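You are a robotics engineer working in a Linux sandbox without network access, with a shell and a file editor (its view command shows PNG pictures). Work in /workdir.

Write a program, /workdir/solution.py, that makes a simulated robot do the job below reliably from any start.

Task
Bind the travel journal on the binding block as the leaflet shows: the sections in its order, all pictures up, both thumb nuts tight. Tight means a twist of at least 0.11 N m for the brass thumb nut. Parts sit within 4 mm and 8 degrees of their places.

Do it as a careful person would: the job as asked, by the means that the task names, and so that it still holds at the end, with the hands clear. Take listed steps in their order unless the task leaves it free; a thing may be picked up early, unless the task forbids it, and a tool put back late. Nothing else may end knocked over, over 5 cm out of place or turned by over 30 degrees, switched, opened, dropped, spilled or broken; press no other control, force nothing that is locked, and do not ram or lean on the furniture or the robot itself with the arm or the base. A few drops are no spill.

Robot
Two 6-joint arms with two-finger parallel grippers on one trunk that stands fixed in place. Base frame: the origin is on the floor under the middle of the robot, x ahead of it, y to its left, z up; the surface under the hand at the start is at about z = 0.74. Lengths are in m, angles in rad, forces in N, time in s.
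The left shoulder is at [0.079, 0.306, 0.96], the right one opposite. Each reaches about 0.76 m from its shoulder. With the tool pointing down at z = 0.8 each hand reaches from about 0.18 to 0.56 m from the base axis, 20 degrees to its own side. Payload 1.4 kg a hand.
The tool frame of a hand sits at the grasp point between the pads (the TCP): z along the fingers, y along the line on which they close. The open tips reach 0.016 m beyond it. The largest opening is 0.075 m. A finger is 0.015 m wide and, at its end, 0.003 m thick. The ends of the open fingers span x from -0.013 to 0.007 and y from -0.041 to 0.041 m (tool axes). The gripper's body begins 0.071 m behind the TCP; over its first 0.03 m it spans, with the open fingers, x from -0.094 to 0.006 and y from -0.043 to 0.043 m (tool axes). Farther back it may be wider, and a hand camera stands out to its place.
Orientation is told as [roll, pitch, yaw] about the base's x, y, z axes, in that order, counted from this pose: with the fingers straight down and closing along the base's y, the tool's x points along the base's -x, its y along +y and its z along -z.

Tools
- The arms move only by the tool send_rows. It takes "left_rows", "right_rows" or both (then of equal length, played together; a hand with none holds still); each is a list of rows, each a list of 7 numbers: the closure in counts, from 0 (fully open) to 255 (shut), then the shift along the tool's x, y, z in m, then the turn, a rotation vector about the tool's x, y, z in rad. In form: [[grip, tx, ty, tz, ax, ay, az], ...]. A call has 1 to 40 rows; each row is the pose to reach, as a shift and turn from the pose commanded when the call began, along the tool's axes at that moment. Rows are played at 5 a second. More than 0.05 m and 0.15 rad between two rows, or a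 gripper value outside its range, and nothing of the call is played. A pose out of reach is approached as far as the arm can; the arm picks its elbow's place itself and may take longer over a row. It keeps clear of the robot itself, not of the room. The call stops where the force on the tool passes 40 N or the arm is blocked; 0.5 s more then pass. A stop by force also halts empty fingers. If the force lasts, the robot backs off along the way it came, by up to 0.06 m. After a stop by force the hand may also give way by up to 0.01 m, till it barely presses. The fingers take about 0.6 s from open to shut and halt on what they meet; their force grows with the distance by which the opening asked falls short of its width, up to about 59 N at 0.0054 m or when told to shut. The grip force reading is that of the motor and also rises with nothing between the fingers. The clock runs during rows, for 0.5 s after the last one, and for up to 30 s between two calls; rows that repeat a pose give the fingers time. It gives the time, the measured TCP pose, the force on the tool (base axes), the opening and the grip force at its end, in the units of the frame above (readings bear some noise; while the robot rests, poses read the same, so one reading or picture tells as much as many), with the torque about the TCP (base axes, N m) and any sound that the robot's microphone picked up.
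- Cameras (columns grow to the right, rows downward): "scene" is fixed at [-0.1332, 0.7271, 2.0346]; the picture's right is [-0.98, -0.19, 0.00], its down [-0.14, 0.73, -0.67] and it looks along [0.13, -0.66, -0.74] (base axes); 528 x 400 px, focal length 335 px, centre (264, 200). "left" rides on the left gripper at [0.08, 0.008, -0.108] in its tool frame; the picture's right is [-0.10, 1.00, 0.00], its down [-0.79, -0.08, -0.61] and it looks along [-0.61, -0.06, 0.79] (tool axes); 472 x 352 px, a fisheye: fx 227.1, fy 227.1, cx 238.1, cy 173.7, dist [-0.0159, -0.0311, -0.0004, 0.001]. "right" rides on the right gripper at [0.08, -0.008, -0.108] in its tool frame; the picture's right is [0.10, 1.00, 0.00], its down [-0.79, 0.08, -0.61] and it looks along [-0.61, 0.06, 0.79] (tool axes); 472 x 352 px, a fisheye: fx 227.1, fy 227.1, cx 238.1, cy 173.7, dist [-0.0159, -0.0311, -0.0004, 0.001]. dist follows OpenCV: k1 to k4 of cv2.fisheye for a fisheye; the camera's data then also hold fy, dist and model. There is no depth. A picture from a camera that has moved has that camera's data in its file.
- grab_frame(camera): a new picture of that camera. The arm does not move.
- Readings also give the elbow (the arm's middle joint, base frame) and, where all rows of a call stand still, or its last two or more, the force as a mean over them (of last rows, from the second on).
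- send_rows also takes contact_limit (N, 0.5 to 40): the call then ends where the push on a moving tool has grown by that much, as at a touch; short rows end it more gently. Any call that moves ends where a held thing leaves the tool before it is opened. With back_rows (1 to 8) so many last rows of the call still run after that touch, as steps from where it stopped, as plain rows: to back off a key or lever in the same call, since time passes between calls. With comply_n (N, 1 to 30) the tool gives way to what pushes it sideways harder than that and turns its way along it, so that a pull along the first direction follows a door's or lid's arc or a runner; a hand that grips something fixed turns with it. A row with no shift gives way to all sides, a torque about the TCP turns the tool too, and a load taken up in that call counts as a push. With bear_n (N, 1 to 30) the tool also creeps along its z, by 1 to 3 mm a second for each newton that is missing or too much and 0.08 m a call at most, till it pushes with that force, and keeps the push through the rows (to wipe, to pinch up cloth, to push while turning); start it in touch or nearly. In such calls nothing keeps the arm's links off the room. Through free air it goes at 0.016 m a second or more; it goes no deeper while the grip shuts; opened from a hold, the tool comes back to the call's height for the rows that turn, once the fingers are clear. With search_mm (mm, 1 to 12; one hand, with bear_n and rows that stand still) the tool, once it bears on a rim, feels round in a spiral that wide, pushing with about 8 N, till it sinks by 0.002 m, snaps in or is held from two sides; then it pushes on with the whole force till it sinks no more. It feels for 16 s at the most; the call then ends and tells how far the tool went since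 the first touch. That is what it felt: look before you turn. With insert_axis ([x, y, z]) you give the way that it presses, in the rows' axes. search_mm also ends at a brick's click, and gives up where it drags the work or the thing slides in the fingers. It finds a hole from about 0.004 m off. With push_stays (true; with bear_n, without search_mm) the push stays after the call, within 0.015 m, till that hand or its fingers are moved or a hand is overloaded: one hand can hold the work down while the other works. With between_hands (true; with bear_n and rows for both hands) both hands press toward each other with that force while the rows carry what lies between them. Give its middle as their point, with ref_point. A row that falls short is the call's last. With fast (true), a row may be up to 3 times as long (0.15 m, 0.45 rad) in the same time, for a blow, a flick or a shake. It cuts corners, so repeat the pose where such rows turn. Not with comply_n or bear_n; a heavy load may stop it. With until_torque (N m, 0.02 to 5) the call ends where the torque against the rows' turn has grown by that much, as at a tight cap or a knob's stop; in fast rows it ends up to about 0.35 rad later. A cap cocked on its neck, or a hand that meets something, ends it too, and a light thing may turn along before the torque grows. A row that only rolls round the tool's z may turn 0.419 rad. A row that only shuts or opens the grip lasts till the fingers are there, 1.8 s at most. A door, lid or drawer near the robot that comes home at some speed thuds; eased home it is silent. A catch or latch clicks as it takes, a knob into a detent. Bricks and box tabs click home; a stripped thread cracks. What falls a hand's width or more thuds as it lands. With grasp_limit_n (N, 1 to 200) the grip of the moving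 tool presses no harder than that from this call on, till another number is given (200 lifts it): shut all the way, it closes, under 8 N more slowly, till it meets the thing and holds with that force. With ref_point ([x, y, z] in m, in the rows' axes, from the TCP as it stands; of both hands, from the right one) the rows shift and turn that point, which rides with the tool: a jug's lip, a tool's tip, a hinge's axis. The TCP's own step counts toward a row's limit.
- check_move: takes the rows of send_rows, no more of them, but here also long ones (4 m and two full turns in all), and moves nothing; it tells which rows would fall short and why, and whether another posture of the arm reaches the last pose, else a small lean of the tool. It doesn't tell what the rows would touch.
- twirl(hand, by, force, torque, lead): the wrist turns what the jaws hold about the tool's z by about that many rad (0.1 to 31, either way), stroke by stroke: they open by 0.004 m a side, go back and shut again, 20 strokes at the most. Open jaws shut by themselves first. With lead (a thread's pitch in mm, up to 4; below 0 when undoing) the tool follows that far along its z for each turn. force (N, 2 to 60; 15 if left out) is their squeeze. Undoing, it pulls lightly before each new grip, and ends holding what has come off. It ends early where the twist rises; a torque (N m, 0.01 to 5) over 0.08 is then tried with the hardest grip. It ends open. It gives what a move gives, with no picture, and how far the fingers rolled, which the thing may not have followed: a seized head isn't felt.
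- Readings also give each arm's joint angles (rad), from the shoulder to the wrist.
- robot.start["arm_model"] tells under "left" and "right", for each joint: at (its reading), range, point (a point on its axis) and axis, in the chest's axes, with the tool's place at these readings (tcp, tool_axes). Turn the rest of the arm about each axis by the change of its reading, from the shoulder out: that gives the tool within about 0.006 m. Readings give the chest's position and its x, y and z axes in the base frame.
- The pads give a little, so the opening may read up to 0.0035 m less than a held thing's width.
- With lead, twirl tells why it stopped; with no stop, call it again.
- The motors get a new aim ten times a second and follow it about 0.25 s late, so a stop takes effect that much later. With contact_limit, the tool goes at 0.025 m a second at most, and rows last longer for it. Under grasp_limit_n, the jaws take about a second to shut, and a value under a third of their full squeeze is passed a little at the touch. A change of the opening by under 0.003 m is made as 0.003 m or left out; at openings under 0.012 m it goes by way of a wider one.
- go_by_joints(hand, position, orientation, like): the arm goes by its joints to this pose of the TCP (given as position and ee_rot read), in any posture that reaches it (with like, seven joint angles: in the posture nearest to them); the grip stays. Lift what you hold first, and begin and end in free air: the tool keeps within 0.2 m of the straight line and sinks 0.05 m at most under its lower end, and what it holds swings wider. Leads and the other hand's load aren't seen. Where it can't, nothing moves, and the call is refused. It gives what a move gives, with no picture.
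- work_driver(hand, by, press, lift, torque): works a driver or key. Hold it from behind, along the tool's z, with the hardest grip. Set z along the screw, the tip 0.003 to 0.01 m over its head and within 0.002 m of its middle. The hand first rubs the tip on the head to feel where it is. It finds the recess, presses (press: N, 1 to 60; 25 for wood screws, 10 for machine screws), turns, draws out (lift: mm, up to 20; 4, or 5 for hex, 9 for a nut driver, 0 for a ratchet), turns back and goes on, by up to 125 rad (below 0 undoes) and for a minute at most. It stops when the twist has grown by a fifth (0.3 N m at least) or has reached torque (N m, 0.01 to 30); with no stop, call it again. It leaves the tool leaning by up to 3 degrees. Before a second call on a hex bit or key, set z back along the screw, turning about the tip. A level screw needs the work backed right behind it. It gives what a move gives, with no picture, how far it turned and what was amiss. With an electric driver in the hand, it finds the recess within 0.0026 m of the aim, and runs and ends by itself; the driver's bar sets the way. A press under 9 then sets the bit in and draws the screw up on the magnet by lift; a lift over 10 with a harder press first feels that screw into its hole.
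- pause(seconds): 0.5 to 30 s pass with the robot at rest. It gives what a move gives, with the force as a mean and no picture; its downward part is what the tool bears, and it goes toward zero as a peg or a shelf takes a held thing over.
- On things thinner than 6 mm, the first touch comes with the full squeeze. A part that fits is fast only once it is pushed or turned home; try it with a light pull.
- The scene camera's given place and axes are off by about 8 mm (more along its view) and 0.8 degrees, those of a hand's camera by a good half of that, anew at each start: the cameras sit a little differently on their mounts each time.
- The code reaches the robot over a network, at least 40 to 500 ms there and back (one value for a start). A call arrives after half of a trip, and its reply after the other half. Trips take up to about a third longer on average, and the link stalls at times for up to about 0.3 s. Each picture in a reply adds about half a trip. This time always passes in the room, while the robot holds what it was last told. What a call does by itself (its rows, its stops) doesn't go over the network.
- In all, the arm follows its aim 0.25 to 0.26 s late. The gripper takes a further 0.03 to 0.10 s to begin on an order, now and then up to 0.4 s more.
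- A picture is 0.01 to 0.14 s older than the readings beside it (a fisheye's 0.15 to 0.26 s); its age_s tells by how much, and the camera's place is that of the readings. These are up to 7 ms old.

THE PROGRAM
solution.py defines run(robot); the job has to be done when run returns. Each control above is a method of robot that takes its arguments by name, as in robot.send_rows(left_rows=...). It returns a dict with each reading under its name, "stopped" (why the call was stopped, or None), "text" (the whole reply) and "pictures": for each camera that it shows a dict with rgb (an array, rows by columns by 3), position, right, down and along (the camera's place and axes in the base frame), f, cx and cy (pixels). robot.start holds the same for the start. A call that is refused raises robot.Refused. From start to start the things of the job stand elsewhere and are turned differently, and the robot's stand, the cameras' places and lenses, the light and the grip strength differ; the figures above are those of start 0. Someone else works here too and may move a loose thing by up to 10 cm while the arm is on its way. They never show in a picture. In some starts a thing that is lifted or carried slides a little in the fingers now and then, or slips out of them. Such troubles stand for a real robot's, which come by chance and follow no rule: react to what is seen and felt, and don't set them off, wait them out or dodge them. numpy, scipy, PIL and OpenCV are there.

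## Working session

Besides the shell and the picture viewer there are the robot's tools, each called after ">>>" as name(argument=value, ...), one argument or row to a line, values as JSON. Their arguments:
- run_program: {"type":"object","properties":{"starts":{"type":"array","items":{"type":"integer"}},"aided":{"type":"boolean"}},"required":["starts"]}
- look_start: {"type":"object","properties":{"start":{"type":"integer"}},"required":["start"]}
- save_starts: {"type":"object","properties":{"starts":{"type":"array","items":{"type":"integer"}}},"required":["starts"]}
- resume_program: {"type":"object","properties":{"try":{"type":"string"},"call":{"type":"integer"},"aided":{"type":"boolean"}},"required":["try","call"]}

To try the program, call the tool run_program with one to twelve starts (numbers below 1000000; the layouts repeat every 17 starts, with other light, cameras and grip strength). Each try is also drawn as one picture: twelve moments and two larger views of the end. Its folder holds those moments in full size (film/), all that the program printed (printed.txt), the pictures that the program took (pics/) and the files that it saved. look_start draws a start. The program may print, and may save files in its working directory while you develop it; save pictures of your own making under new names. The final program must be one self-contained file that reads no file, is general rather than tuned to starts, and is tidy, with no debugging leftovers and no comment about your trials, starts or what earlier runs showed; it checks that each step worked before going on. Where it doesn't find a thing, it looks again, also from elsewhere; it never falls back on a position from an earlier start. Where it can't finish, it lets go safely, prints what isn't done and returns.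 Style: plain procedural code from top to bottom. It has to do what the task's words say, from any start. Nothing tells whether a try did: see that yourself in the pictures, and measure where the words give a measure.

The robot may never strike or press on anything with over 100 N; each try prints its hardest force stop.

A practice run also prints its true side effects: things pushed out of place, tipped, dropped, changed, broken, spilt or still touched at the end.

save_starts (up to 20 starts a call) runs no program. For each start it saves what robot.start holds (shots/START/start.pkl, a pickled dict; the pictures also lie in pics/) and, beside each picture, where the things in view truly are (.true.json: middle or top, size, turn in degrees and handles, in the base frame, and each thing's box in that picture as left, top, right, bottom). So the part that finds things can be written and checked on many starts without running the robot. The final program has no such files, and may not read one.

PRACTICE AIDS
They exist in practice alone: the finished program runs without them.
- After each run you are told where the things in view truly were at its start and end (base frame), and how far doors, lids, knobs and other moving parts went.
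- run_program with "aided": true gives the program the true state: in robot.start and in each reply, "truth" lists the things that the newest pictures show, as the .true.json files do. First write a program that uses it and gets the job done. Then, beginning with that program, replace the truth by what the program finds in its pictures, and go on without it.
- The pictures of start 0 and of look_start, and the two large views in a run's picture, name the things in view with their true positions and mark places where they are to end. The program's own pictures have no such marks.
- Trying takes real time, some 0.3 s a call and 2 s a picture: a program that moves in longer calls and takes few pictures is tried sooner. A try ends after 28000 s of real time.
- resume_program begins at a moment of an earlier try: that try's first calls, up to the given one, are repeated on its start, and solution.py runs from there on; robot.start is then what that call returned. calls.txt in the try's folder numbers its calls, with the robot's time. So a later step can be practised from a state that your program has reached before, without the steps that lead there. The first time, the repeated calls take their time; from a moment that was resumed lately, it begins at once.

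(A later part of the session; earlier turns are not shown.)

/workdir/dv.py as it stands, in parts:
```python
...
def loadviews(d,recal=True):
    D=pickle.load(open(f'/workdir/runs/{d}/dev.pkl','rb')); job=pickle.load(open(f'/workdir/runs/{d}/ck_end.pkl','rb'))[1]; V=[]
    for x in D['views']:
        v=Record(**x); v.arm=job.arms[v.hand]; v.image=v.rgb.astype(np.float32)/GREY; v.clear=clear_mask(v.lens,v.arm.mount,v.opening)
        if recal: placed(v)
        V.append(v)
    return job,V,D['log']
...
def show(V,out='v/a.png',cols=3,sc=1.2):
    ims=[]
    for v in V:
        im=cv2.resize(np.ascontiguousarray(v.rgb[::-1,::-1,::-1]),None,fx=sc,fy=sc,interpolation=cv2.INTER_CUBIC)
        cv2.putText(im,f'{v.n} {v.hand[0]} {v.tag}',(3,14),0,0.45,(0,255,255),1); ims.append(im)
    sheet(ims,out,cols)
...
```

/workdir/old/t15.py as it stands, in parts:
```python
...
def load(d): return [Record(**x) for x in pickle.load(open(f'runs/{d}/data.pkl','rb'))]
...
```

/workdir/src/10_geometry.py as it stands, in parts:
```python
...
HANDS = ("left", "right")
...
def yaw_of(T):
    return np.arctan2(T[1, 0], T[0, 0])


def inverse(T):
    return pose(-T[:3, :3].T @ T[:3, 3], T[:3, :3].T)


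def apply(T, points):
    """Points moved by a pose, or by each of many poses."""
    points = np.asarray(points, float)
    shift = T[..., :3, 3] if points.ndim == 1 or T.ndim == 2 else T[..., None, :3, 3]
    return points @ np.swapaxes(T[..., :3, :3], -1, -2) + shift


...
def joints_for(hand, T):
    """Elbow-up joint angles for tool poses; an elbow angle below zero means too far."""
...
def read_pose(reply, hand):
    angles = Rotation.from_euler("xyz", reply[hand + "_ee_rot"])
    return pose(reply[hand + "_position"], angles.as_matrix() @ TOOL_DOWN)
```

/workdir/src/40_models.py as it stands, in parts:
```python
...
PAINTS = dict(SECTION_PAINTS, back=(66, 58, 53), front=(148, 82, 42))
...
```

View /workdir/start0/pics/000_scene.png

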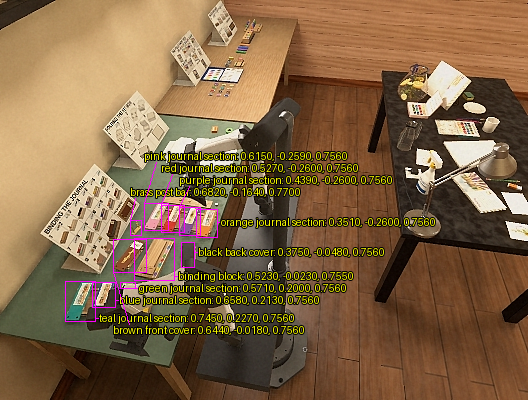

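>>> run_program(
  starts=[5,6,14,16],
  aided=true,
)

```text
start 5: the program ran to its end; ended at 1112 s after 504 calls; force stops 0; side effects: none; picture: runs/020_start5/film.png
truly, at the start (base frame, m): binding block middle [0.366, 0.013, 0.755], turned -89.0 degrees; brass post bar middle [0.519, -0.366, 0.77], turned -75.0 degrees; black back cover middle [0.25, 0.062, 0.756], turned -103.0 degrees; purple journal section middle [0.297, -0.195, 0.756], turned -92.0 degrees; yellow journal section middle [0.214, 0.269, 0.756], turned -88.0 degrees; teal journal section middle [0.478, 0.278, 0.756], turned -88.0 degrees; red journal section middle [0.384, -0.199, 0.756], turned -92.0 degrees; green journal section middle [0.302, 0.272, 0.756], turned -88.0 degrees; pink journal section middle [0.472, -0.202, 0.756], turned -92.0 degrees; blue journal section middle [0.39, 0.275, 0.756], turned -88.0 degrees; orange journal section middle [0.209, -0.192, 0.756], turned -92.0 degrees; brown front cover middle [0.5, -0.011, 0.756], turned -100.0 degrees; leather washer middle [0.287, -0.354, 0.758], turned 94.0 degrees; leather washer middle [0.337, -0.35, 0.758], turned 94.0 degrees; brass thumb nut middle [0.233, -0.068, 0.746], turned -12.0 degrees; brass thumb nut middle [0.471, -0.46, 0.746], turned 52.0 degrees
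truly, at the end (base frame, m): binding block middle [0.366, 0.013, 0.755], turned -89.0 degrees; black back cover middle [0.371, 0.013, 0.772], turned -86.0 degrees; purple journal section middle [0.368, 0.013, 0.775], turned -88.0 degrees; yellow journal section middle [0.214, 0.269, 0.756], turned -88.0 degrees; teal journal section middle [0.478, 0.278, 0.756], turned -88.0 degrees; red journal section middle [0.384, -0.199, 0.756], turned -92.0 degrees; green journal section middle [0.302, 0.272, 0.756], turned -88.0 degrees; pink journal section middle [0.472, -0.202, 0.756], turned -92.0 degrees; blue journal section middle [0.39, 0.275, 0.756], turned -88.0 degrees; orange journal section middle [0.209, -0.192, 0.756], turned -92.0 degrees; brown front cover middle [0.5, -0.011, 0.756], turned -100.0 degrees; leather washer middle [0.287, -0.354, 0.758], turned 94.0 degrees; leather washer middle [0.337, -0.35, 0.758], turned 94.0 degrees; brass thumb nut middle [0.233, -0.068, 0.746], turned -12.0 degrees; brass thumb nut middle [0.471, -0.46, 0.746], turned 52.0 degrees; red paint tube middle [0.275, -0.499, 0.75], turned -82.0 degrees
truly, parts that move: white card box left front ear turns from 90 (shut) to 0 (open) degrees: -0 at the start, -0 to -0 on the way, -0 at the end
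Stopped, as the left arm was stopped: stopped in row 40 (left hand): the arm was blocked; the commanded pose is now the measured one. Not done: the yellow section laid on; the teal section laid on; the red section laid on; the green section laid on; the pink section laid on; the blue section laid on; the orange section laid on; the front cover laid on; the first washer on; the second washer on; the first nut on; the second nut on; the stack evened up; the first nut tight; the second nut tight; the first nut tight; the stack evened up again.
calls 504 t 1112 pictures 110 mishaps 6

start 6: the program ran to its end; ended at 1119 s after 519 calls; force stops 0; side effects: none; picture: runs/020_start6/film.png
truly, at the start (base frame, m): binding block middle [0.408, 0.07, 0.755], turned -91.0 degrees; brass post bar middle [0.561, -0.361, 0.77], turned 125.0 degrees; black back cover middle [0.257, 0.059, 0.756], turned -86.0 degrees; purple journal section middle [0.386, -0.15, 0.756], turned -89.0 degrees; yellow journal section middle [0.278, 0.28, 0.756], turned -90.0 degrees; teal journal section middle [0.542, 0.281, 0.756], turned -90.0 degrees; red journal section middle [0.474, -0.148, 0.756], turned -89.0 degrees; green journal section middle [0.366, 0.28, 0.756], turned -90.0 degrees; pink journal section middle [0.562, -0.146, 0.756], turned -89.0 degrees; blue journal section middle [0.454, 0.281, 0.756], turned -90.0 degrees; orange journal section middle [0.298, -0.151, 0.756], turned -89.0 degrees; brown front cover middle [0.566, 0.052, 0.756], turned -73.0 degrees; leather washer middle [0.385, -0.288, 0.758], turned 90.0 degrees; leather washer middle [0.435, -0.288, 0.758], turned 90.0 degrees; brass thumb nut middle [0.26, -0.354, 0.746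], turned 176.0 degrees; brass thumb nut middle [0.323, -0.002, 0.746], turned 9.0 degrees
truly, at the end (base frame, m): binding block middle [0.408, 0.07, 0.755], turned -91.0 degrees; black back cover middle [0.408, 0.071, 0.772], turned -91.0 degrees; purple journal section middle [0.408, 0.071, 0.775], turned -91.0 degrees; yellow journal section middle [0.409, 0.071, 0.779], turned -91.0 degrees; teal journal section middle [0.409, 0.071, 0.783], turned -91.0 degrees; red journal section middle [0.409, 0.071, 0.787], turned -91.0 degrees; green journal section middle [0.409, 0.071, 0.791], turned -91.0 degrees; brown front cover middle [0.409, 0.07, 0.807], turned -91.0 degrees; leather washer middle [0.307, -0.048, 0.742], turned 136.0 degrees; leather washer middle [0.434, -0.288, 0.758], turned 90.0 degrees; brass thumb nut middle [0.26, -0.354, 0.746], turned 176.0 degrees; brass thumb nut middle [0.323, -0.002, 0.746], turned 9.0 degrees; drying rest middle [0.41, 0.28, 0.747], turned -90.0 degrees; red paint tube middle [0.325, -0.449, 0.75], turned -82.0 degrees; yellow paint tube middle [0.4, -0.449, 0.75], turned -96.0 degrees; fittings board middle [0.394, -0.288, 0.749], turned -90.0 degrees
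truly, parts that move: white card box left side turns from 90 (shut) to 0 (open) degrees: 0 at the start, 0 to 0 on the way, 0 at the end; white card box left back ear turns from 90 (shut) to 0 (open) degrees: 0 at the start, 0 to 0 on the way, 0 at the end; white card box left front ear turns from 90 (shut) to 0 (open) degrees: -0 at the start, -0 to -0 on the way, -0 at the end
Stopped, as a pose is out of the left arm's reach. Not done: the first washer on; the second washer on; the first nut on; the second nut on; the stack evened up; the first nut tight; the second nut tight; the first nut tight; the stack evened up again.
calls 519 t 1119 pictures 176 mishaps 6

start 14: the program ran to its end; ended at 1221 s after 542 calls; force stops 0; side effects: none; picture: runs/020_start14/film.png
truly, at the start (base frame, m): binding block middle [0.407, 0.027, 0.755], turned -74.0 degrees; brass post bar middle [0.385, -0.405, 0.77], turned 15.0 degrees; black back cover middle [0.279, 0.053, 0.756], turned -89.0 degrees; purple journal section middle [0.361, -0.195, 0.756], turned -90.0 degrees; yellow journal section middle [0.27, 0.273, 0.756], turned -80.0 degrees; teal journal section middle [0.53, 0.318, 0.756], turned -80.0 degrees; red journal section middle [0.449, -0.195, 0.756], turned -90.0 degrees; green journal section middle [0.357, 0.288, 0.756], turned -80.0 degrees; pink journal section middle [0.537, -0.195, 0.756], turned -90.0 degrees; blue journal section middle [0.444, 0.303, 0.756], turned -80.0 degrees; orange journal section middle [0.273, -0.195, 0.756], turned -90.0 degrees; brown front cover middle [0.55, 0.023, 0.756], turned -90.0 degrees; leather washer middle [0.382, -0.322, 0.758], turned 91.0 degrees; leather washer middle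 [0.432, -0.322, 0.758], turned 91.0 degrees; brass thumb nut middle [0.491, -0.404, 0.746], turned 81.0 degrees; brass thumb nut middle [0.21, -0.135, 0.746], turned -151.0 degrees
truly, at the end (base frame, m): binding block middle [0.407, 0.027, 0.755], turned -74.0 degrees; brass post bar middle [0.367, 0.127, 0.76], turned -75.0 degrees; black back cover middle [0.279, 0.053, 0.756], turned -89.0 degrees; purple journal section middle [0.361, -0.195, 0.756], turned -90.0 degrees; yellow journal section middle [0.27, 0.273, 0.756], turned -80.0 degrees; teal journal section middle [0.53, 0.318, 0.756], turned -80.0 degrees; red journal section middle [0.449, -0.195, 0.756], turned -90.0 degrees; green journal section middle [0.357, 0.288, 0.756], turned -80.0 degrees; pink journal section middle [0.537, -0.195, 0.756], turned -90.0 degrees; blue journal section middle [0.444, 0.303, 0.756], turned -80.0 degrees; orange journal section middle [0.273, -0.195, 0.756], turned -90.0 degrees; brown front cover middle [0.55, 0.023, 0.756], turned -90.0 degrees; leather washer middle [0.382, -0.322, 0.758], turned 91.0 degrees; leather washer middle [0.432, -0.322, 0.758], turned 91.0 degrees; brass thumb nut middle [0.491, -0.404, 0.746], turned 81.0 degrees; brass thumb nut middle [0.21, -0.135, 0.746], turned -151.0 degrees
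Stopped, as the bar is not to be found. Not done: the post bar in its pocket; the back cover laid on; the purple section laid on; the yellow section laid on; the teal section laid on; the red section laid on; the green section laid on; the pink section laid on; the blue section laid on; the orange section laid on; the front cover laid on; the first washer on; the second washer on; the first nut on; the second nut on; the stack evened up; the first nut tight; the second nut tight; the first nut tight; the stack evened up again.
calls 542 t 1221 pictures 219 mishaps 6

start 16: the program ran to its end; ended at 723 s after 324 calls; force stops 0; side effects: none; picture: runs/020_start16/film.png
truly, at the start (base frame, m): binding block middle [0.407, 0.175, 0.755], turned -101.0 degrees; brass post bar middle [0.617, -0.264, 0.77], turned 134.0 degrees; black back cover middle [0.257, 0.216, 0.756], turned -90.0 degrees; purple journal section middle [0.36, -0.044, 0.756], turned -94.0 degrees; yellow journal section middle [0.293, 0.458, 0.756], turned -99.0 degrees; teal journal section middle [0.554, 0.417, 0.756], turned -99.0 degrees; red journal section middle [0.447, -0.05, 0.756], turned -94.0 degrees; green journal section middle [0.38, 0.444, 0.756], turned -99.0 degrees; pink journal section middle [0.535, -0.057, 0.756], turned -94.0 degrees; blue journal section middle [0.467, 0.431, 0.756], turned -99.0 degrees; orange journal section middle [0.272, -0.037, 0.756], turned -94.0 degrees; brown front cover middle [0.548, 0.215, 0.756], turned -96.0 degrees; leather washer middle [0.385, -0.188, 0.758], turned 90.0 degrees; leather washer middle [0.435, -0.188, 0.758], turned 90.0 degrees; brass thumb nut middle [0.258, -0.226, 0.746], turned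 -117.0 degrees; brass thumb nut middle [0.217, 0.076, 0.746], turned -103.0 degrees
truly, at the end (base frame, m): binding block middle [0.407, 0.175, 0.755], turned -101.0 degrees; brass post bar middle [0.421, 0.247, 0.796], turned -101.0 degrees; black back cover middle [0.405, 0.176, 0.772], turned -102.0 degrees; yellow journal section middle [0.403, 0.176, 0.779], turned -104.0 degrees; red journal section middle [0.407, 0.175, 0.787], turned -101.0 degrees; pink journal section middle [0.404, 0.176, 0.795], turned -103.0 degrees; orange journal section middle [0.405, 0.176, 0.803], turned -102.0 degrees; brown front cover middle [0.406, 0.175, 0.807], turned -101.0 degrees; leather washer middle [0.269, -0.041, 0.746], turned 106.0 degrees; leather washer middle [0.434, -0.188, 0.758], turned 90.0 degrees; brass thumb nut middle [0.258, -0.226, 0.746], turned -117.0 degrees; white card box left front ear middle [0.314, -0.481, 0.741], turned to -0.0 degrees (shut 90.0, open 0.0); red paint tube middle [0.325, -0.349, 0.75], turned -82.0 degrees; white card box inner wall middle [0.265, -0.6, 0.741], turned to 0.0 degrees (shut 90.0, open 0.0); white card box wall top middle [0.291, -0.6, 0.741], turned to -0.0 degrees (shut 90.0, open 0.0); white card box front wall middle [0.317, -0.6, 0.741], turned to -0.0 degrees (shut 90.0, open 0.0)
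truly, parts that move: white card box left side turns from 90 (shut) to 0 (open) degrees: 0 at the start, 0 to 0 on the way, 0 at the end; white card box left back ear turns from 90 (shut) to 0 (open) degrees: 0 at the start, 0 to 0 on the way, 0 at the end; white card box left front ear turns from 90 (shut) to 0 (open) degrees: -0 at the start, -0 to -0 on the way, -0 at the end; white card box left lid wing turns from 90 (shut) to 0 (open) degrees: 0 at the start, 0 to 0 on the way, 0 at the end; white card box front wall turns from 90 (shut) to 0 (open) degrees: -0 at the start, -0 to -0 on the way, -0 at the end; white card box inner wall turns from 90 (shut) to 0 (open) degrees: 0 at the start, 0 to 0 on the way, 0 at the end; white card box wall top turns from 90 (shut) to 0 (open) degrees: -0 at the start, -0 to -0 on the way, -0 at the end
Stopped, as there is no way to take the first washer. Not done: the first washer on; the second washer on; the first nut on; the second nut on; the stack evened up; the first nut tight; the second nut tight; the first nut tight; the stack evened up again.
calls 324 t 723 pictures 103 mishaps 6
```

```bash
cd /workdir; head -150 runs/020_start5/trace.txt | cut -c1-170
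```

```text
   0      0 survey 
  38    101 ## checkpoint 0
  38    101 set_bar 
  38    101  inspect_small bar
  41    111   fit_small  -> fit s0.94 v1.00 m0.94 <519.3 -367.4 739.8 y104.9 l0.3>
  43    117   fit_small  -> fit s0.80 v1.00 m0.80 <518.7 -366.3 738.6 y105.3 l0.2>
  43    117   fit_small  -> fit s0.92 v1.00 m0.92 <519.2 -367.4 739.8 y104.9 l0.5>
  43    117   fit_small  -> fit s0.81 v1.00 m0.81 <518.4 -366.5 739.2 y105.5 l0.1>
  43    117   inspect_small -> True
  43    117  plan_move  -> R c0.6 p[ 0.  0. 40.] t16 r0 y180
  43    117  pick bar R c0.6 p[ 0.  0. 40.] t16 r0 y180
  45    124   fit_small  -> fit s0.97 v1.00 m0.97 <517.2 -365.7 740.4 y105.3 l0.3>
  45    124   see bar -> <517.2 -365.7 740.4 y105.3 l0.3>
  49    131   settle  -> 1.097
  50    133   shut -> 41.0
  52    135   see_held  -> 0.002508
  52    135   pick -> True
  55    148  see_held  -> 0.002511
  55    148  fit_outline  -> fit s0.92 v0.43 m0.00 <364.0 11.3 771.0 y-89.4 l0.2>
  55    148  fit_outline  -> fit s0.92 v0.43 m0.00 <364.1 11.2 771.1 y-89.4 l0.5>
  55    148  fit_outline  -> fit s0.92 v0.43 m0.00 <364.1 11.6 770.9 y-89.4 l0.2>
  55    148  see block 0.15 -> <364.1 11.6 770.9 y-89.4 l0.0>
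  57    150  see_held  -> 0.001227
  57    150  fit_outline  -> fit s0.90 v0.39 m0.00 <364.6 12.8 772.1 y-89.3 l0.2>
  57    150  fit_outline  -> fit s0.90 v0.39 m0.00 <364.6 12.8 772.2 y-89.3 l0.2>
  57    150  fit_outline  -> fit s0.92 v0.39 m0.00 <364.5 12.7 771.7 y-89.3 l0.2>
  57    150  see block 0.15 -> <364.5 12.7 771.7 y-89.3 l0.0>
  62    157  settle  -> 2.555
  63    157  see_held  -> 0.003167
  66    161  settle  -> 0.8274
  67    161  see_held  -> 0.003549
  69    165  settle  -> 0.8401
  70    165  see_held  -> 0.00374
  71    167  lower  -> 0.001439
  73    171  bar_is_seated 
  76    181   fit_outline  -> fit s0.99 v0.75 m0.00 <364.7 14.8 770.2 y-89.1 l0.6>
  76    181   fit_outline  -> fit s0.99 v0.75 m0.00 <364.9 15.0 770.8 y-89.1 l1.5>
  76    181   fit_outline  -> fit s0.99 v0.75 m0.00 <364.7 14.6 770.2 y-89.1 l0.6>
  76    181   see block -> <364.7 14.6 770.2 y-89.1 l0.0>
  76    181   fit_small  -> fit s0.93 v1.00 m0.93 <363.7 87.2 765.9 y-89.0 l1.0>
  76    181   bar_is_seated -> True
  76    181 ## checkpoint 1
  76    181 lay_plate back
  76    181  plan_move  -> L c0.2 p[-18.   0.   0.] t12 r0 y-0
  76    181  pick back L c0.2 p[-18.   0.   0.] t12 r0 y-0
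  78    186   fit_outline  -> fit s0.82 v1.00 m0.00 <250.1 62.9 758.4 y-102.7 l0.3>
  78    186   fit_outline  -> fit s0.83 v1.00 m0.00 <250.2 62.9 758.4 y-102.7 l0.5>
  78    186   fit_outline  -> fit s0.83 v1.00 m0.00 <250.0 62.8 758.4 y-102.7 l0.3>
  78    186   see back -> <250.0 62.8 758.4 y-102.7 l0.0>
  82    192   settle  -> 1.253
  83    194   shut -> 55.3
  85    196   see_held  -> 0.002513
  85    196   pick -> True
  87    200  see_held  -> 0.008735
  87    200  fit_outline  -> fit s0.93 v0.63 m0.00 <366.8 12.4 770.7 y-89.1 l0.1>
  87    200  fit_outline  -> fit s0.89 v0.63 m0.00 <366.6 13.5 771.9 y-89.1 l0.9>
  87    200  fit_outline  -> fit s0.93 v0.63 m0.00 <366.5 12.5 770.6 y-89.1 l0.1>
  87    200  see block 0.15 -> <366.5 12.5 770.6 y-89.1 l0.0>
  87    200  fit_outline  -> fit s0.96 v1.00 m0.00 <365.7 85.8 766.6 y-89.0 l0.4>
  87    200  see_posts  -> (,<367.2 13.1 770.6 y-89.1 l0.0>)
  92    208  settle  -> 0.5606
  93    208  see_held  -> 0.0003515
  94    211  lower  -> -0.0009444
  95    214  lower  -> 0.0003764
  97    217  plate_is_down L back <0.0 0.0 3.5 y0.0 l0.0>
  98    217   fit_outline  -> fit s0.85 v1.00 m0.00 <367.2 12.0 775.3 y-89.1 l1.8>
  98    217   plate_is_down -> True
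  98    217 ## checkpoint 2
  98    217 lay_plate purple
  98    217  plan_move  -> R c0.9 p[-18.   0.   0.] t12 r0 y180
  98    217  pick purple R c0.9 p[-18.   0.   0.] t12 r0 y180
 101    230   fit_outline  -> fit s0.94 v0.94 m0.00 <296.6 -194.2 757.5 y-92.4 l0.2>
 101    230   fit_outline  -> fit s0.94 v0.94 m0.00 <296.6 -194.2 757.5 y-92.4 l0.3>
 101    230   fit_outline  -> fit s0.94 v0.94 m0.00 <296.2 -194.5 757.8 y-92.4 l0.2>
 101    230   see purple -> <296.2 -194.5 757.8 y-92.4 l0.0>
 104    235   settle  -> 0.9314
 105    237   shut -> 55.3
 107    239   see_held  -> 0.0008435
 107    239   pick -> True
 109    244  see_held  -> 0.0014
 109    244  fit_outline  -> fit s0.93 v0.47 m0.00 <366.7 13.9 770.3 y-89.4 l0.3>
 109    244  fit_outline  -> fit s0.91 v0.47 m0.00 <366.6 13.9 770.3 y-89.3 l0.4>
 109    244  fit_outline  -> fit s0.95 v0.48 m0.00 <366.6 13.8 770.1 y-89.3 l0.4>
 109    244  see block 0.15 -> <366.6 13.8 770.1 y-89.3 l0.0>
 109    244  fit_outline  -> fit s0.84 v0.98 m0.00 <365.8 87.0 766.3 y-90.4 l0.3>
 109    244  see_posts  -> (,<366.4 14.2 770.3 y-89.3 l0.0>)
 112    250  settle  -> 0.6673
 113    250  see_held  -> 0.001028
 114    252  lower  -> -0.0007681
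 115    255  lower  -> -0.001081
 117    259  plate_is_down R purple <0.0 0.0 7.5 y0.0 l0.0>
 118    259   fit_outline  -> fit s0.88 v0.92 m0.00 <368.6 12.4 778.9 y-87.7 l0.2>
 118    259   plate_is_down -> True
 118    259 ## checkpoint 3
 118    259 lay_plate yellow
 118    259  plan_move  -> L c0.2 p[-18.   0.   0.] t0 r0 y-0
 118    259  pick yellow L c0.2 p[-18.   0.   0.] t0 r0 y-0
 121    270   fit_outline  -> fit s1.00 v1.00 m0.00 <216.1 269.9 758.7 y-88.2 l0.3>
 121    270   fit_outline  -> fit s1.00 v1.00 m0.00 <216.1 270.0 758.7 y-88.2 l0.7>
 121    270   fit_outline  -> fit s1.00 v1.00 m0.00 <215.9 269.7 758.6 y-88.2 l0.3>
 121    270   see yellow -> <215.9 269.7 758.6 y-88.2 l0.0>
 125    278   settle  -> 83.13
 127    282   pick -> False
 127    282  inspect_plate yellow
 129    283   fit_outline  -> fit s0.99 v1.00 m0.00 <214.7 270.5 759.5 y-88.2 l2.5>
 129    283   inspect_plate -> True
 129    283  plan_move  -> L c0.2 p[0. 0. 0.] t0 r0 y-0
 129    283  pick yellow L c0.2 p[0. 0. 0.] t0 r0 y-0
 131    284   fit_outline  -> fit s0.99 v1.00 m0.00 <215.8 268.6 759.1 y-88.9 l2.5>
 131    284   see yellow -> <215.8 268.6 759.1 y-88.9 l2.5>
 136    292   settle  -> 266.1
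 137    293   !! pick: a pose is out of the left arm's reach
 137    293 free_hands 
 139    296 lay_plate yellow
 139    296  inspect_plate yellow
 141    300   fit_outline  -> fit s0.99 v1.00 m0.00 <213.8 268.8 758.7 y-88.0 l1.2>
 141    300   inspect_plate -> True
 141    300  plan_move  -> L c0.3 p[-33.   0.   0.] t0 r0 y-0
 141    300  pick yellow L c0.3 p[-33.   0.   0.] t0 r0 y-0
 143    304   fit_outline  -> fit s1.00 v0.92 m0.00 <216.1 270.2 758.5 y-88.4 l0.2>
 143    304   fit_outline  -> fit s1.00 v0.92 m0.00 <216.1 270.3 758.6 y-88.4 l0.4>
 143    304   fit_outline  -> fit s1.00 v0.92 m0.00 <216.1 270.2 758.4 y-88.4 l0.2>
 143    304   see yellow -> <216.1 270.2 758.4 y-88.4 l0.0>
 147    314   settle  -> 106.5
 149    319   pick -> False
 149    319  inspect_plate yellow
 151    320   fit_outline  -> fit s0.99 v1.00 m0.00 <215.5 269.4 757.6 y-88.2 l2.7>
 151    320   inspect_plate -> True
 151    320  plan_move  -> L c0.4 p[18.  0.  0.] t0 r0 y-0
 151    320  pick yellow L c0.4 p[18.  0.  0.] t0 r0 y-0
 153    321   fit_outline  -> fit s1.00 v1.00 m0.00 <215.8 269.3 757.6 y-88.2 l2.7>
 153    321   see yellow -> <215.8 269.3 757.6 y-88.2 l2.7>
 158    334   settle  -> 178.9
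 159    336   !! pick: a pose is out of the left arm's reach
 159    336 free_hands 
 161    339 lay_plate yellow
 161    339  inspect_plate yellow
 163    341   fit_outline  -> fit s1.00 v1.00 m0.00 <216.9 270.7 757.8 y-88.3 l3.4>
 163    341   inspect_plate -> True
 163    341  plan_move  -> L c0.5 p[0. 0. 0.] t12 r0 y-0
 163    341  pick yellow L c0.5 p[0. 0. 0.] t12 r0 y-0
 165    342   fit_outline  -> fit s1.00 v1.00 m0.00 <216.7 269.4 757.8 y-88.3 l3.4>
 165    342   see yellow -> <216.7 269.4 757.8 y-88.3 l3.4>
 171    358   settle  -> 133.8
 173    361   pick -> False
 173    361  inspect_plate yellow
 175    363   fit_outline  -> fit s0.76 v1.00 m0.00 <216.8 269.2 758.6 y-87.4 l0.5>
 175    363   inspect_plate -> True
 175    363  plan_move  -> L c0.5 p[-18.   0.   0.] t24 r0 y-0
 175    363  pick yellow L c0.5 p[-18.   0.   0.] t24 r0 y-0
```

```bash
cd /workdir; cat > lg.py <<'EOF'
# lg.py RUN first last : calls with joint readings
from dv import *
D=pickle.load(open(f'/workdir/runs/{sys.argv[1]}/dev.pkl','rb'))
for n,name,k,r in D['log']:
    if int(sys.argv[2])<=n<=int(sys.argv[3]):
        h=[x for x in HANDS if x+'_rows' in k or k.get('hand')==x or k.get('camera')==x]; h=h[0] if h else 'left'
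        if h+'_position' not in r: print(n,name); continue
        print(n,name,h[0],len(k.get(h+'_rows',[])),'t',r['time'],'p',np.array(r[h+'_position'])*1e3,'q',joints_for(h,read_pose(r,h)),'F',r[h+'_contact_force'],'o',r[h+'_opening'],r['stopped'] or '', r['text'][:300] if len(sys.argv)>4 else '')
EOF
python lg.py 020_start5 119 127; python lg.py 020_start5 120 123 t | cut -c150-500;  python - <<'EOF'
from dv import *
import pickle
s=pickle.load(open('/workdir/shots/0/start.pkl','rb')) if os.path.exists('/workdir/shots/0/start.pkl') else None
print([ (j['range']) for j in s['arm_model']['left']['joints']] if s and 'joints' in s['arm_model']['left'] else s['arm_model']['left'])
EOF
```

```text
119 send_rows r 25 t 264.6 p [ 242.7 -444.6  930.9] q [-0.67  0.1   1.93  1.17  1.55 -0.07] F [1.0, -1.4, 0.3] o 0.0683  
120 send_rows l 29 t 270.1 p [208.6 290.9 842.3] q [-0.32 -0.21  2.59  0.83  1.59  1.19] F [0.9, 1.2, -0.2] o 0.0692  
121 grab_frame
122 send_rows l 22 t 274.6 p [211.2 294.6 834.8] q [-0.3  -0.19  2.61  0.78  1.58  1.2 ] F [-0.1, -0.5, 1.0] o 0.0692  
123 send_rows l 2 t 275.5 p [211.2 294.6 834.8] q [-0.3  -0.19  2.61  0.78  1.58  1.2 ] F [0.2, 0.3, 1.2] o 0.0692  
124 send_rows l 2 t 276.6 p [211.1 294.6 834.7] q [-0.3  -0.19  2.61  0.78  1.58  1.2 ] F [0.6, -0.1, -0.4] o 0.0692  
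125 send_rows l 2 t 277.6 p [211.2 295.3 834.5] q [-0.29 -0.19  2.61  0.78  1.58  1.2 ] F [1.1, -1.5, 0.4] o 0.0692  
126 send_rows l 5 t 279.2 p [226.9 294.4 891.5] q [-0.3  -0.2   2.38  1.06  1.55  1.16] F [-0.7, 1.3, -0.7] o 0.0692  
127 send_rows l 9 t 281.7 p [246.6 286.1 979.1] q [-0.34 -0.15  2.    1.42  1.51  1.09] F [-0.6, 0.9, -0.6] o 0.0692  




























{'at': [-0.31102, 0.12462, 0.0, 1.77622, 1.25524, 1.579, -0.2995], 'range': [[-2.58309, 3.01942], [-1.53589, 2.05949], [0.0, 0.0], [0.03491, 3.05433], [-1.53589, 1.53589], [0.03491, 3.10669], [-2.05949, 2.05949]], 'point': [[0.06, 0.3, -0.0409], [0.079, 0.3061, 0.0], [0.079, 0.3061, 0.0], [0.1103, 0.3161, 0.262], [0.3495, 0.393, 0.2393], [0.386, 0.4048, 0.1647], [0.3479, 0.3928, 0.13]], 'axis': [[0.0, 0.0, -1.0], [-0.306, 0.952, 0.0], [0.0, 0.0, 0.0], [-0.306, 0.952, 0.0], [-0.306, 0.952, 0.0], [0.9519, 0.306, -0.0146], [0.0164, -0.0034, 0.9999]], 'slides': [False, False, False, False, False, False, False], 'tcp': [0.3017, 0.3928, -0.0003], 'tool_axes': [[-0.9998, -0.0114, 0.0164], [-0.0114, 0.9999, 0.0036], [-0.0164, 0.0034, -0.9999]]}
```

```bash
cd /workdir; cat > tr.sh <<'EOF'
# tr.sh RUN from to : trace between call numbers, without the fit lines of see
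awk -v a=$2 -v b=$3 '$1>=a && $1<=b' /workdir/runs/$1/trace.txt | cut -c1-150
EOF
grep -v "fit_outline" runs/020_start14/trace.txt | head -90 | cut -c1-150
```

```text
   0      0 survey 
  38    109 ## checkpoint 0
  38    109 set_bar 
  38    109  inspect_small bar
  40    114   fit_small  -> fit s0.87 v1.00 m0.75 <383.2 -406.7 741.3 y14.4 l0.7>
  42    121   fit_small  -> fit s0.89 v1.00 m0.89 <382.9 -406.6 741.0 y14.4 l0.5>
  42    121   fit_small  -> fit s0.84 v1.00 m0.74 <383.3 -407.0 740.8 y14.3 l1.0>
  42    121   fit_small  -> fit s0.89 v1.00 m0.89 <382.9 -406.7 741.2 y14.3 l0.5>
  42    121   inspect_small -> True
  42    121  plan_move  -> R c0.6 p[ 0.  0. 40.] t24 r0 y-0
  42    121  pick bar R c0.6 p[ 0.  0. 40.] t24 r0 y-0
  44    126   fit_small  -> fit s0.89 v1.00 m0.89 <383.4 -406.5 741.0 y14.3 l0.5>
  44    126   see bar -> <383.4 -406.5 741.0 y14.3 l0.5>
  47    132   settle  -> 0.5725
  48    135   shut -> 41.1
  50    137   see_held  -> 0.001518
  50    137   pick -> True
  53    151  see_held  -> 0.002592
  53    151  see block 0.15 -> <408.3 24.7 772.1 y-74.6 l0.0>
  55    154  see_held  -> 0.0009383
  55    154  see block 0.15 -> <406.0 25.6 773.4 y-74.3 l0.0>
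  60    162  settle  -> 1.99
  61    162  see_held  -> 0.003059
  64    167  settle  -> 0.9836
  65    167  see_held  -> 0.002187
  70    175  settle  -> 5.113
  71    175  see_held  -> 0.0007156
  72    178  lower  -> 0.006374
  74    180  see_held  -> 0.002271
  74    180  see block 0.15 -> <406.7 27.1 773.1 y-74.4 l0.0>
  76    183  see_held  -> 0.001507
  76    183  see block 0.15 -> <405.6 25.4 772.6 y-74.4 l0.0>
  81    191  settle  -> 3.999
  82    191  see_held  -> 0.002522
  87    198  settle  -> 4.338
  88    198  see_held  -> 0.002986
  93    206  settle  -> 6.949
  94    206  see_held  -> 0.001649
  95    209  lower  -> 0.007012
  97    211  see_held  -> 0.0004719
  97    211  see block 0.15 -> <406.3 26.6 772.4 y-74.4 l0.0>
  99    214  see_held  -> 0.0005304
  99    214  see block 0.15 -> <405.1 25.1 771.0 y-74.4 l0.0>
 104    222  settle  -> 2.549
 105    222  see_held  -> 0.001525
 110    229  settle  -> 4.675
 111    229  see_held  -> 0.001956
 116    237  settle  -> 4.814
 117    237  see_held  -> 0.001728
 118    240  lower  -> 0.007238
 120    242  see_held  -> 0.001242
 120    242  see block 0.15 -> <406.8 26.9 771.9 y-74.5 l0.0>
 122    245  see_held  -> 0.0009457
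 122    245  see block 0.15 -> <406.3 26.1 770.8 y-74.4 l0.0>
 127    253  settle  -> 2.483
 128    253  see_held  -> 0.001415
 130    257  settle  -> 0.9561
 131    257  see_held  -> 0.003347
 134    262  settle  -> 0.9458
 135    262  see_held  -> 0.006858
 136    266  lower  -> 0.01165
 138    268  see_held  -> 0.004687
 138    268  see block 0.15 -> <406.6 26.9 771.6 y-74.3 l0.0>
 140    271  see_held  -> 0.001043
 140    271  see block 0.15 -> <404.7 25.2 770.3 y-74.3 l0.0>
 144    277  settle  -> 0.4662
 145    277  see_held  -> 0.002001
 150    285  settle  -> 0.7132
 151    285  see_held  -> 0.002516
 156    292  settle  -> 4.633
 157    292  see_held  -> 0.002564
 158    296  lower  -> 0.008493
 161    302  bar_is_seated 
 164    312   see block -> <405.4 27.5 770.4 y-74.1 l0.0>
 164    312   fit_small  -> fit s0.44 v1.00 m0.00 <386.6 97.3 766.4 y-74.0 l4.9>
 164    312   bar_is_seated -> False
 164    312  !! set_bar: the bar is not in its pocket
 164    312 free_hands 
 166    316 set_bar 
 166    316  inspect_small bar
 168    320   fit_small  -> fit s0.47 v1.00 m0.00 <385.9 88.7 792.1 y105.7 l0.5>
 170    325   fit_small  -> fit s0.39 v1.00 m0.00 <382.6 88.9 790.5 y107.9 l1.0>
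 170    325   inspect_small -> False
 178    344  likely_places (,,,) bar -> (<376.7 104.6 771.0 y-57.5 l82.9>)
 178    344  inspect_small bar
 180    351   fit_small  -> fit s0.61 v1.00 m0.56 <373.7 101.3 773.5 y-70.2 l82.9>
 182    358   fit_small  -> fit s0.26 v1.00 m0.02 <378.0 89.7 749.5 y-69.4 l82.9>
 184    363   fit_small  -> fit s0.38 v1.00 m0.00 <378.3 89.1 751.7 y-67.7 l82.9>
 184    363   inspect_small -> False
 213    423  likely_places . bar -> () (3s cpu)
```

```bash
cd /workdir; cat > hd.py <<'EOF'
# hd.py RUN first last: held estimate against truth
from dv import *
job,V,log=loadviews(sys.argv[1],False)
def tr_of(v,name):
    key={'bar':'post bar','back':'back cover','front':'front cover'}.get(name,name.split()[-1])
    return [t for t in v.truth or [] if key in t['name'] and 'centre' in t]
for v in V:
    if int(sys.argv[2])<=v.n<=int(sys.argv[3]) and v.held:
        name,H=v.held; T=v.T@inverse(v.mount)@H
        c=apply(T,(0,0,.0295) if name=='bar' else (0,0,-.002) if name in PAINTS else (0,0,0))
        ts=sorted(tr_of(v,name),key=lambda t:np.linalg.norm(t['centre']-c))
        if ts: t=ts[0]; print(v.n,v.tag,'est-true',(c-t['centre'])*1e3,'true',np.array(t['centre'])*1e3,t['yaw'],t['tilt'],'est',np.degrees(yaw_of(T)).round(1),'lean',np.degrees(T[:2,2]).round(1),'H',H[:3,3]*1e3)
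EOF
python hd.py 020_start14 50 160; python hd.py 020_start5 50 75;  python - <<'EOF'
from dv import *
D=pickle.load(open(f'/workdir/runs/020_start5/dev.pkl','rb'))
for n,name,k,r in D['log']:
    if n==122: print(r['text'][:900])
v=D['views'][30]; print([t for t in v['truth'] if 'bar' in t['name'] or 'block' in t['name']])
EOF
```

```text
50 pick: est-true [-0.96 -0.87  1.43] true [ 383. -405.  787.] 14.0 1 est 14.3 lean [0.3 0.4] H [14.57 -0.05 47.22]
53 look_at_block: est-true [ 2.93 -3.03  3.88] true [382. 101. 820.] 107.0 0 est 106.4 lean [0.1 0.3] H [14.2  -0.19 46.09]
55 look_at_block: est-true [-0.51 -0.34  4.77] true [389.  93. 800.] 106.0 2 est 105.2 lean [0.1 0.6] H [13.87 -0.09 46.38]
61 line_up: est-true [ 0.68 -0.26  4.41] true [385.  95. 800.] 106.0 1 est 105.7 lean [0.4 0.6] H [14.35 -0.1  45.78]
65 line_up: est-true [ 0.67 -2.49  5.34] true [385.  98. 800.] 106.0 1 est 105.5 lean [ 0.3 -0. ] H [13.13 -0.05 44.41]
71 line_up: est-true [0.61 0.11 4.82] true [387.  96. 803.] 106.0 2 est 105.6 lean [0.1 0.3] H [12.77 -0.06 46.39]
74 look_at_block: est-true [-0.04  0.36  4.41] true [385.  93. 816.] 106.0 2 est 105.6 lean [0.3 0.3] H [12.7  -0.03 46.61]
76 look_at_block: est-true [-0.97 -0.26  4.29] true [388.  95. 802.] 106.0 1 est 105.7 lean [-0.1  0.7] H [13.97 -0.02 46.08]
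82 line_up: est-true [-0.77 -0.71  3.12] true [388.  94. 801.] 106.0 1 est 105.4 lean [-0.   0.3] H [14.17 -0.06 45.91]
88 line_up: est-true [-0.31  0.18  3.28] true [388.  95. 799.] 106.0 4 est 105.5 lean [0.1 0. ] H [14.68 -0.04 44.8 ]
94 line_up: est-true [-0.56 -0.82  2.04] true [385.  93. 800.] 106.0 1 est 105.6 lean [0.6 0.7] H [13.1  -0.02 46.35]
97 look_at_block: est-true [ 0.54 -0.31  4.25] true [383.  90. 816.] 105.0 1 est 105.3 lean [0.6 0.8] H [14.23 -0.14 45.36]
99 look_at_block: est-true [-0.76 -1.88  2.25] true [385.  97. 800.] 106.0 1 est 105.7 lean [0.5 0.7] H [14.3  -0.09 45.7 ]
105 line_up: est-true [-0.1   0.02  2.81] true [385.  95. 800.] 106.0 1 est 105.5 lean [0.2 0.3] H [13.99 -0.   45.54]
111 line_up: est-true [ 0.06 -0.68  3.62] true [386.  97. 800.] 106.0 3 est 105.6 lean [-0.2  0.3] H [14.86 -0.09 44.56]
117 line_up: est-true [-0.05 -1.68  4.65] true [386.  97. 799.] 106.0 4 est 105.4 lean [-0.1  0.3] H [15.38 -0.2  42.92]
120 look_at_block: est-true [0.56 0.01 4.51] true [385.  96. 814.] 106.0 3 est 105.5 lean [ 0.3 -0.5] H [14.95 -0.21 44.41]
122 look_at_block: est-true [ 0.65 -0.62  1.65] true [387.  98. 802.] 106.0 1 est 105.3 lean [0.3 0.2] H [14.67 -0.09 45.33]
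128 line_up: est-true [ 0.85 -1.03  1.87] true [385.  98. 800.] 106.0 1 est 105.9 lean [0.1 0.1] H [14.4  -0.03 46.12]
131 line_up: est-true [ 1.49 -0.68  4.07] true [384.  96. 799.] 106.0 0 est 105.6 lean [0.2 0. ] H [13.91 -0.21 45.19]
135 line_up: est-true [ 0.41 -0.55  1.13] true [385.  96. 801.] 106.0 5 est 105.7 lean [0.2 0.4] H [12.13 -0.2  47.51]
138 look_at_block: est-true [ 0.54 -0.01  7.78] true [384.  91. 816.] 105.0 1 est 105.3 lean [0.4 0.7] H [12.38 -0.17 41.48]
140 look_at_block: est-true [-1.37 -1.37  0.84] true [387.  96. 802.] 106.0 1 est 105.5 lean [0.2 0.8] H [14.58  0.03 45.4 ]
145 line_up: est-true [-0.05 -0.45  2.34] true [385.  93. 800.] 106.0 0 est 105.6 lean [0.2 0.2] H [14.16 -0.02 46.14]
151 line_up: est-true [0.21 0.03 2.9 ] true [385.  93. 800.] 106.0 3 est 105.7 lean [0.1 0.3] H [14.66  0.06 44.91]
157 line_up: est-true [-0.52 -1.45  2.37] true [385.  93. 800.] 106.0 0 est 105.6 lean [0.3 0.3] H [13.46  0.09 44.87]
52 pick: est-true [1.15 0.79 0.27] true [ 515. -366.  787.] -75.0 0 est 105.3 lean [0.4 0.1] H [10.94  0.04 49.6 ]
55 look_at_block: est-true [-1.47 -0.7   2.16] true [362.  85. 821.] 91.0 1 est -88.9 lean [0.4 0.4] H [10.27  0.3  47.89]
57 look_at_block: est-true [-0.71  1.52  2.75] true [362.  81. 800.] 91.0 3 est -89.3 lean [0.3 0.4] H [10.03  0.3  48.1 ]
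63 line_up: est-true [-1.59  0.14  1.96] true [365.  84. 799.] 91.0 3 est -89.4 lean [-0.  0.] H [10.54  0.24 47.15]
67 line_up: est-true [-0.73  0.38  1.94] true [364.  85. 801.] 91.0 2 est -89.3 lean [-0.2 -0.2] H [ 7.62  0.22 48.03]
70 line_up: est-true [-0.63 -0.85  2.79] true [364.  86. 800.] 91.0 1 est -89.3 lean [ 0.1 -0.1] H [10.91 -0.21 47.13]
time: 274.6
left_position: [0.2112, 0.2946, 0.8348]
left_ee_rot: [-0.063, 0.012, -1.492]
left_contact_force: [-0.1, -0.5, 1.0]
left_ft_torque: [-0.05, 0.03, 0.0]
left_opening: 0.0692
left_gripper_force: 0.0
left_joint angles: [0.297, -0.185, 0.0, 2.609, 0.78, 1.559, -1.197]
left_elbow: [0.0329, 0.308, 1.22]
left hand out of reach, approached as far as the arm can: row 18 (row 18: the arm would meet the robot's body; short by 0.004 m and 0.0 rad)
right_position: [0.2421, -0.4443, 0.9311]
right_ee_rot: [0.024, 0.061, -0.611]
right_contact_force: [1.7, -1.3, -0.3]
right_ft_torque: [-0.01, -0.02, 0.05]
right_opening: 0.0683
right_gripper_force: 0.1
right_joint angles: [-0.674, 0.094, 0.0, 1.936, 1.175, 1.55, -0.063]
right_elbow: [0.0948, -0.3281, 1.223]
left joints allow a turn about the tool's z of: [0.0, -1.222]
chest position: [0.0, -0.0002, 0.96]
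chest axes: [[1.0, 0.0, 0.0], [0.0, 1.0, 
[{'name': 'binding block', 'centre': [0.366, 0.013, 0.755], 'size': [0.204, 0.1, 0.03], 'yaw': -89.0, 'tilt': 0, 'foot_top_z': [0.74, 0.77]}, {'name': 'brass post bar', 'centre': [0.364, 0.086, 0.796], 'size': [0.018, 0.054, 0.059], 'yaw': 91.0, 'tilt': 0, 'foot_top_z': [0.766, 0.825]}]
```

```bash
cd /workdir; python - <<'EOF'
from dv import *
job,V,log=loadviews('020_start14',False)
j2,V2,_=loadviews('020_start5',False)
show([v for v in V if v.n in (52,55,61,74)]+[v for v in V2 if v.n in (57,63)],cols=3,sc=1.05)
EOF
```

```text
(no output)
```

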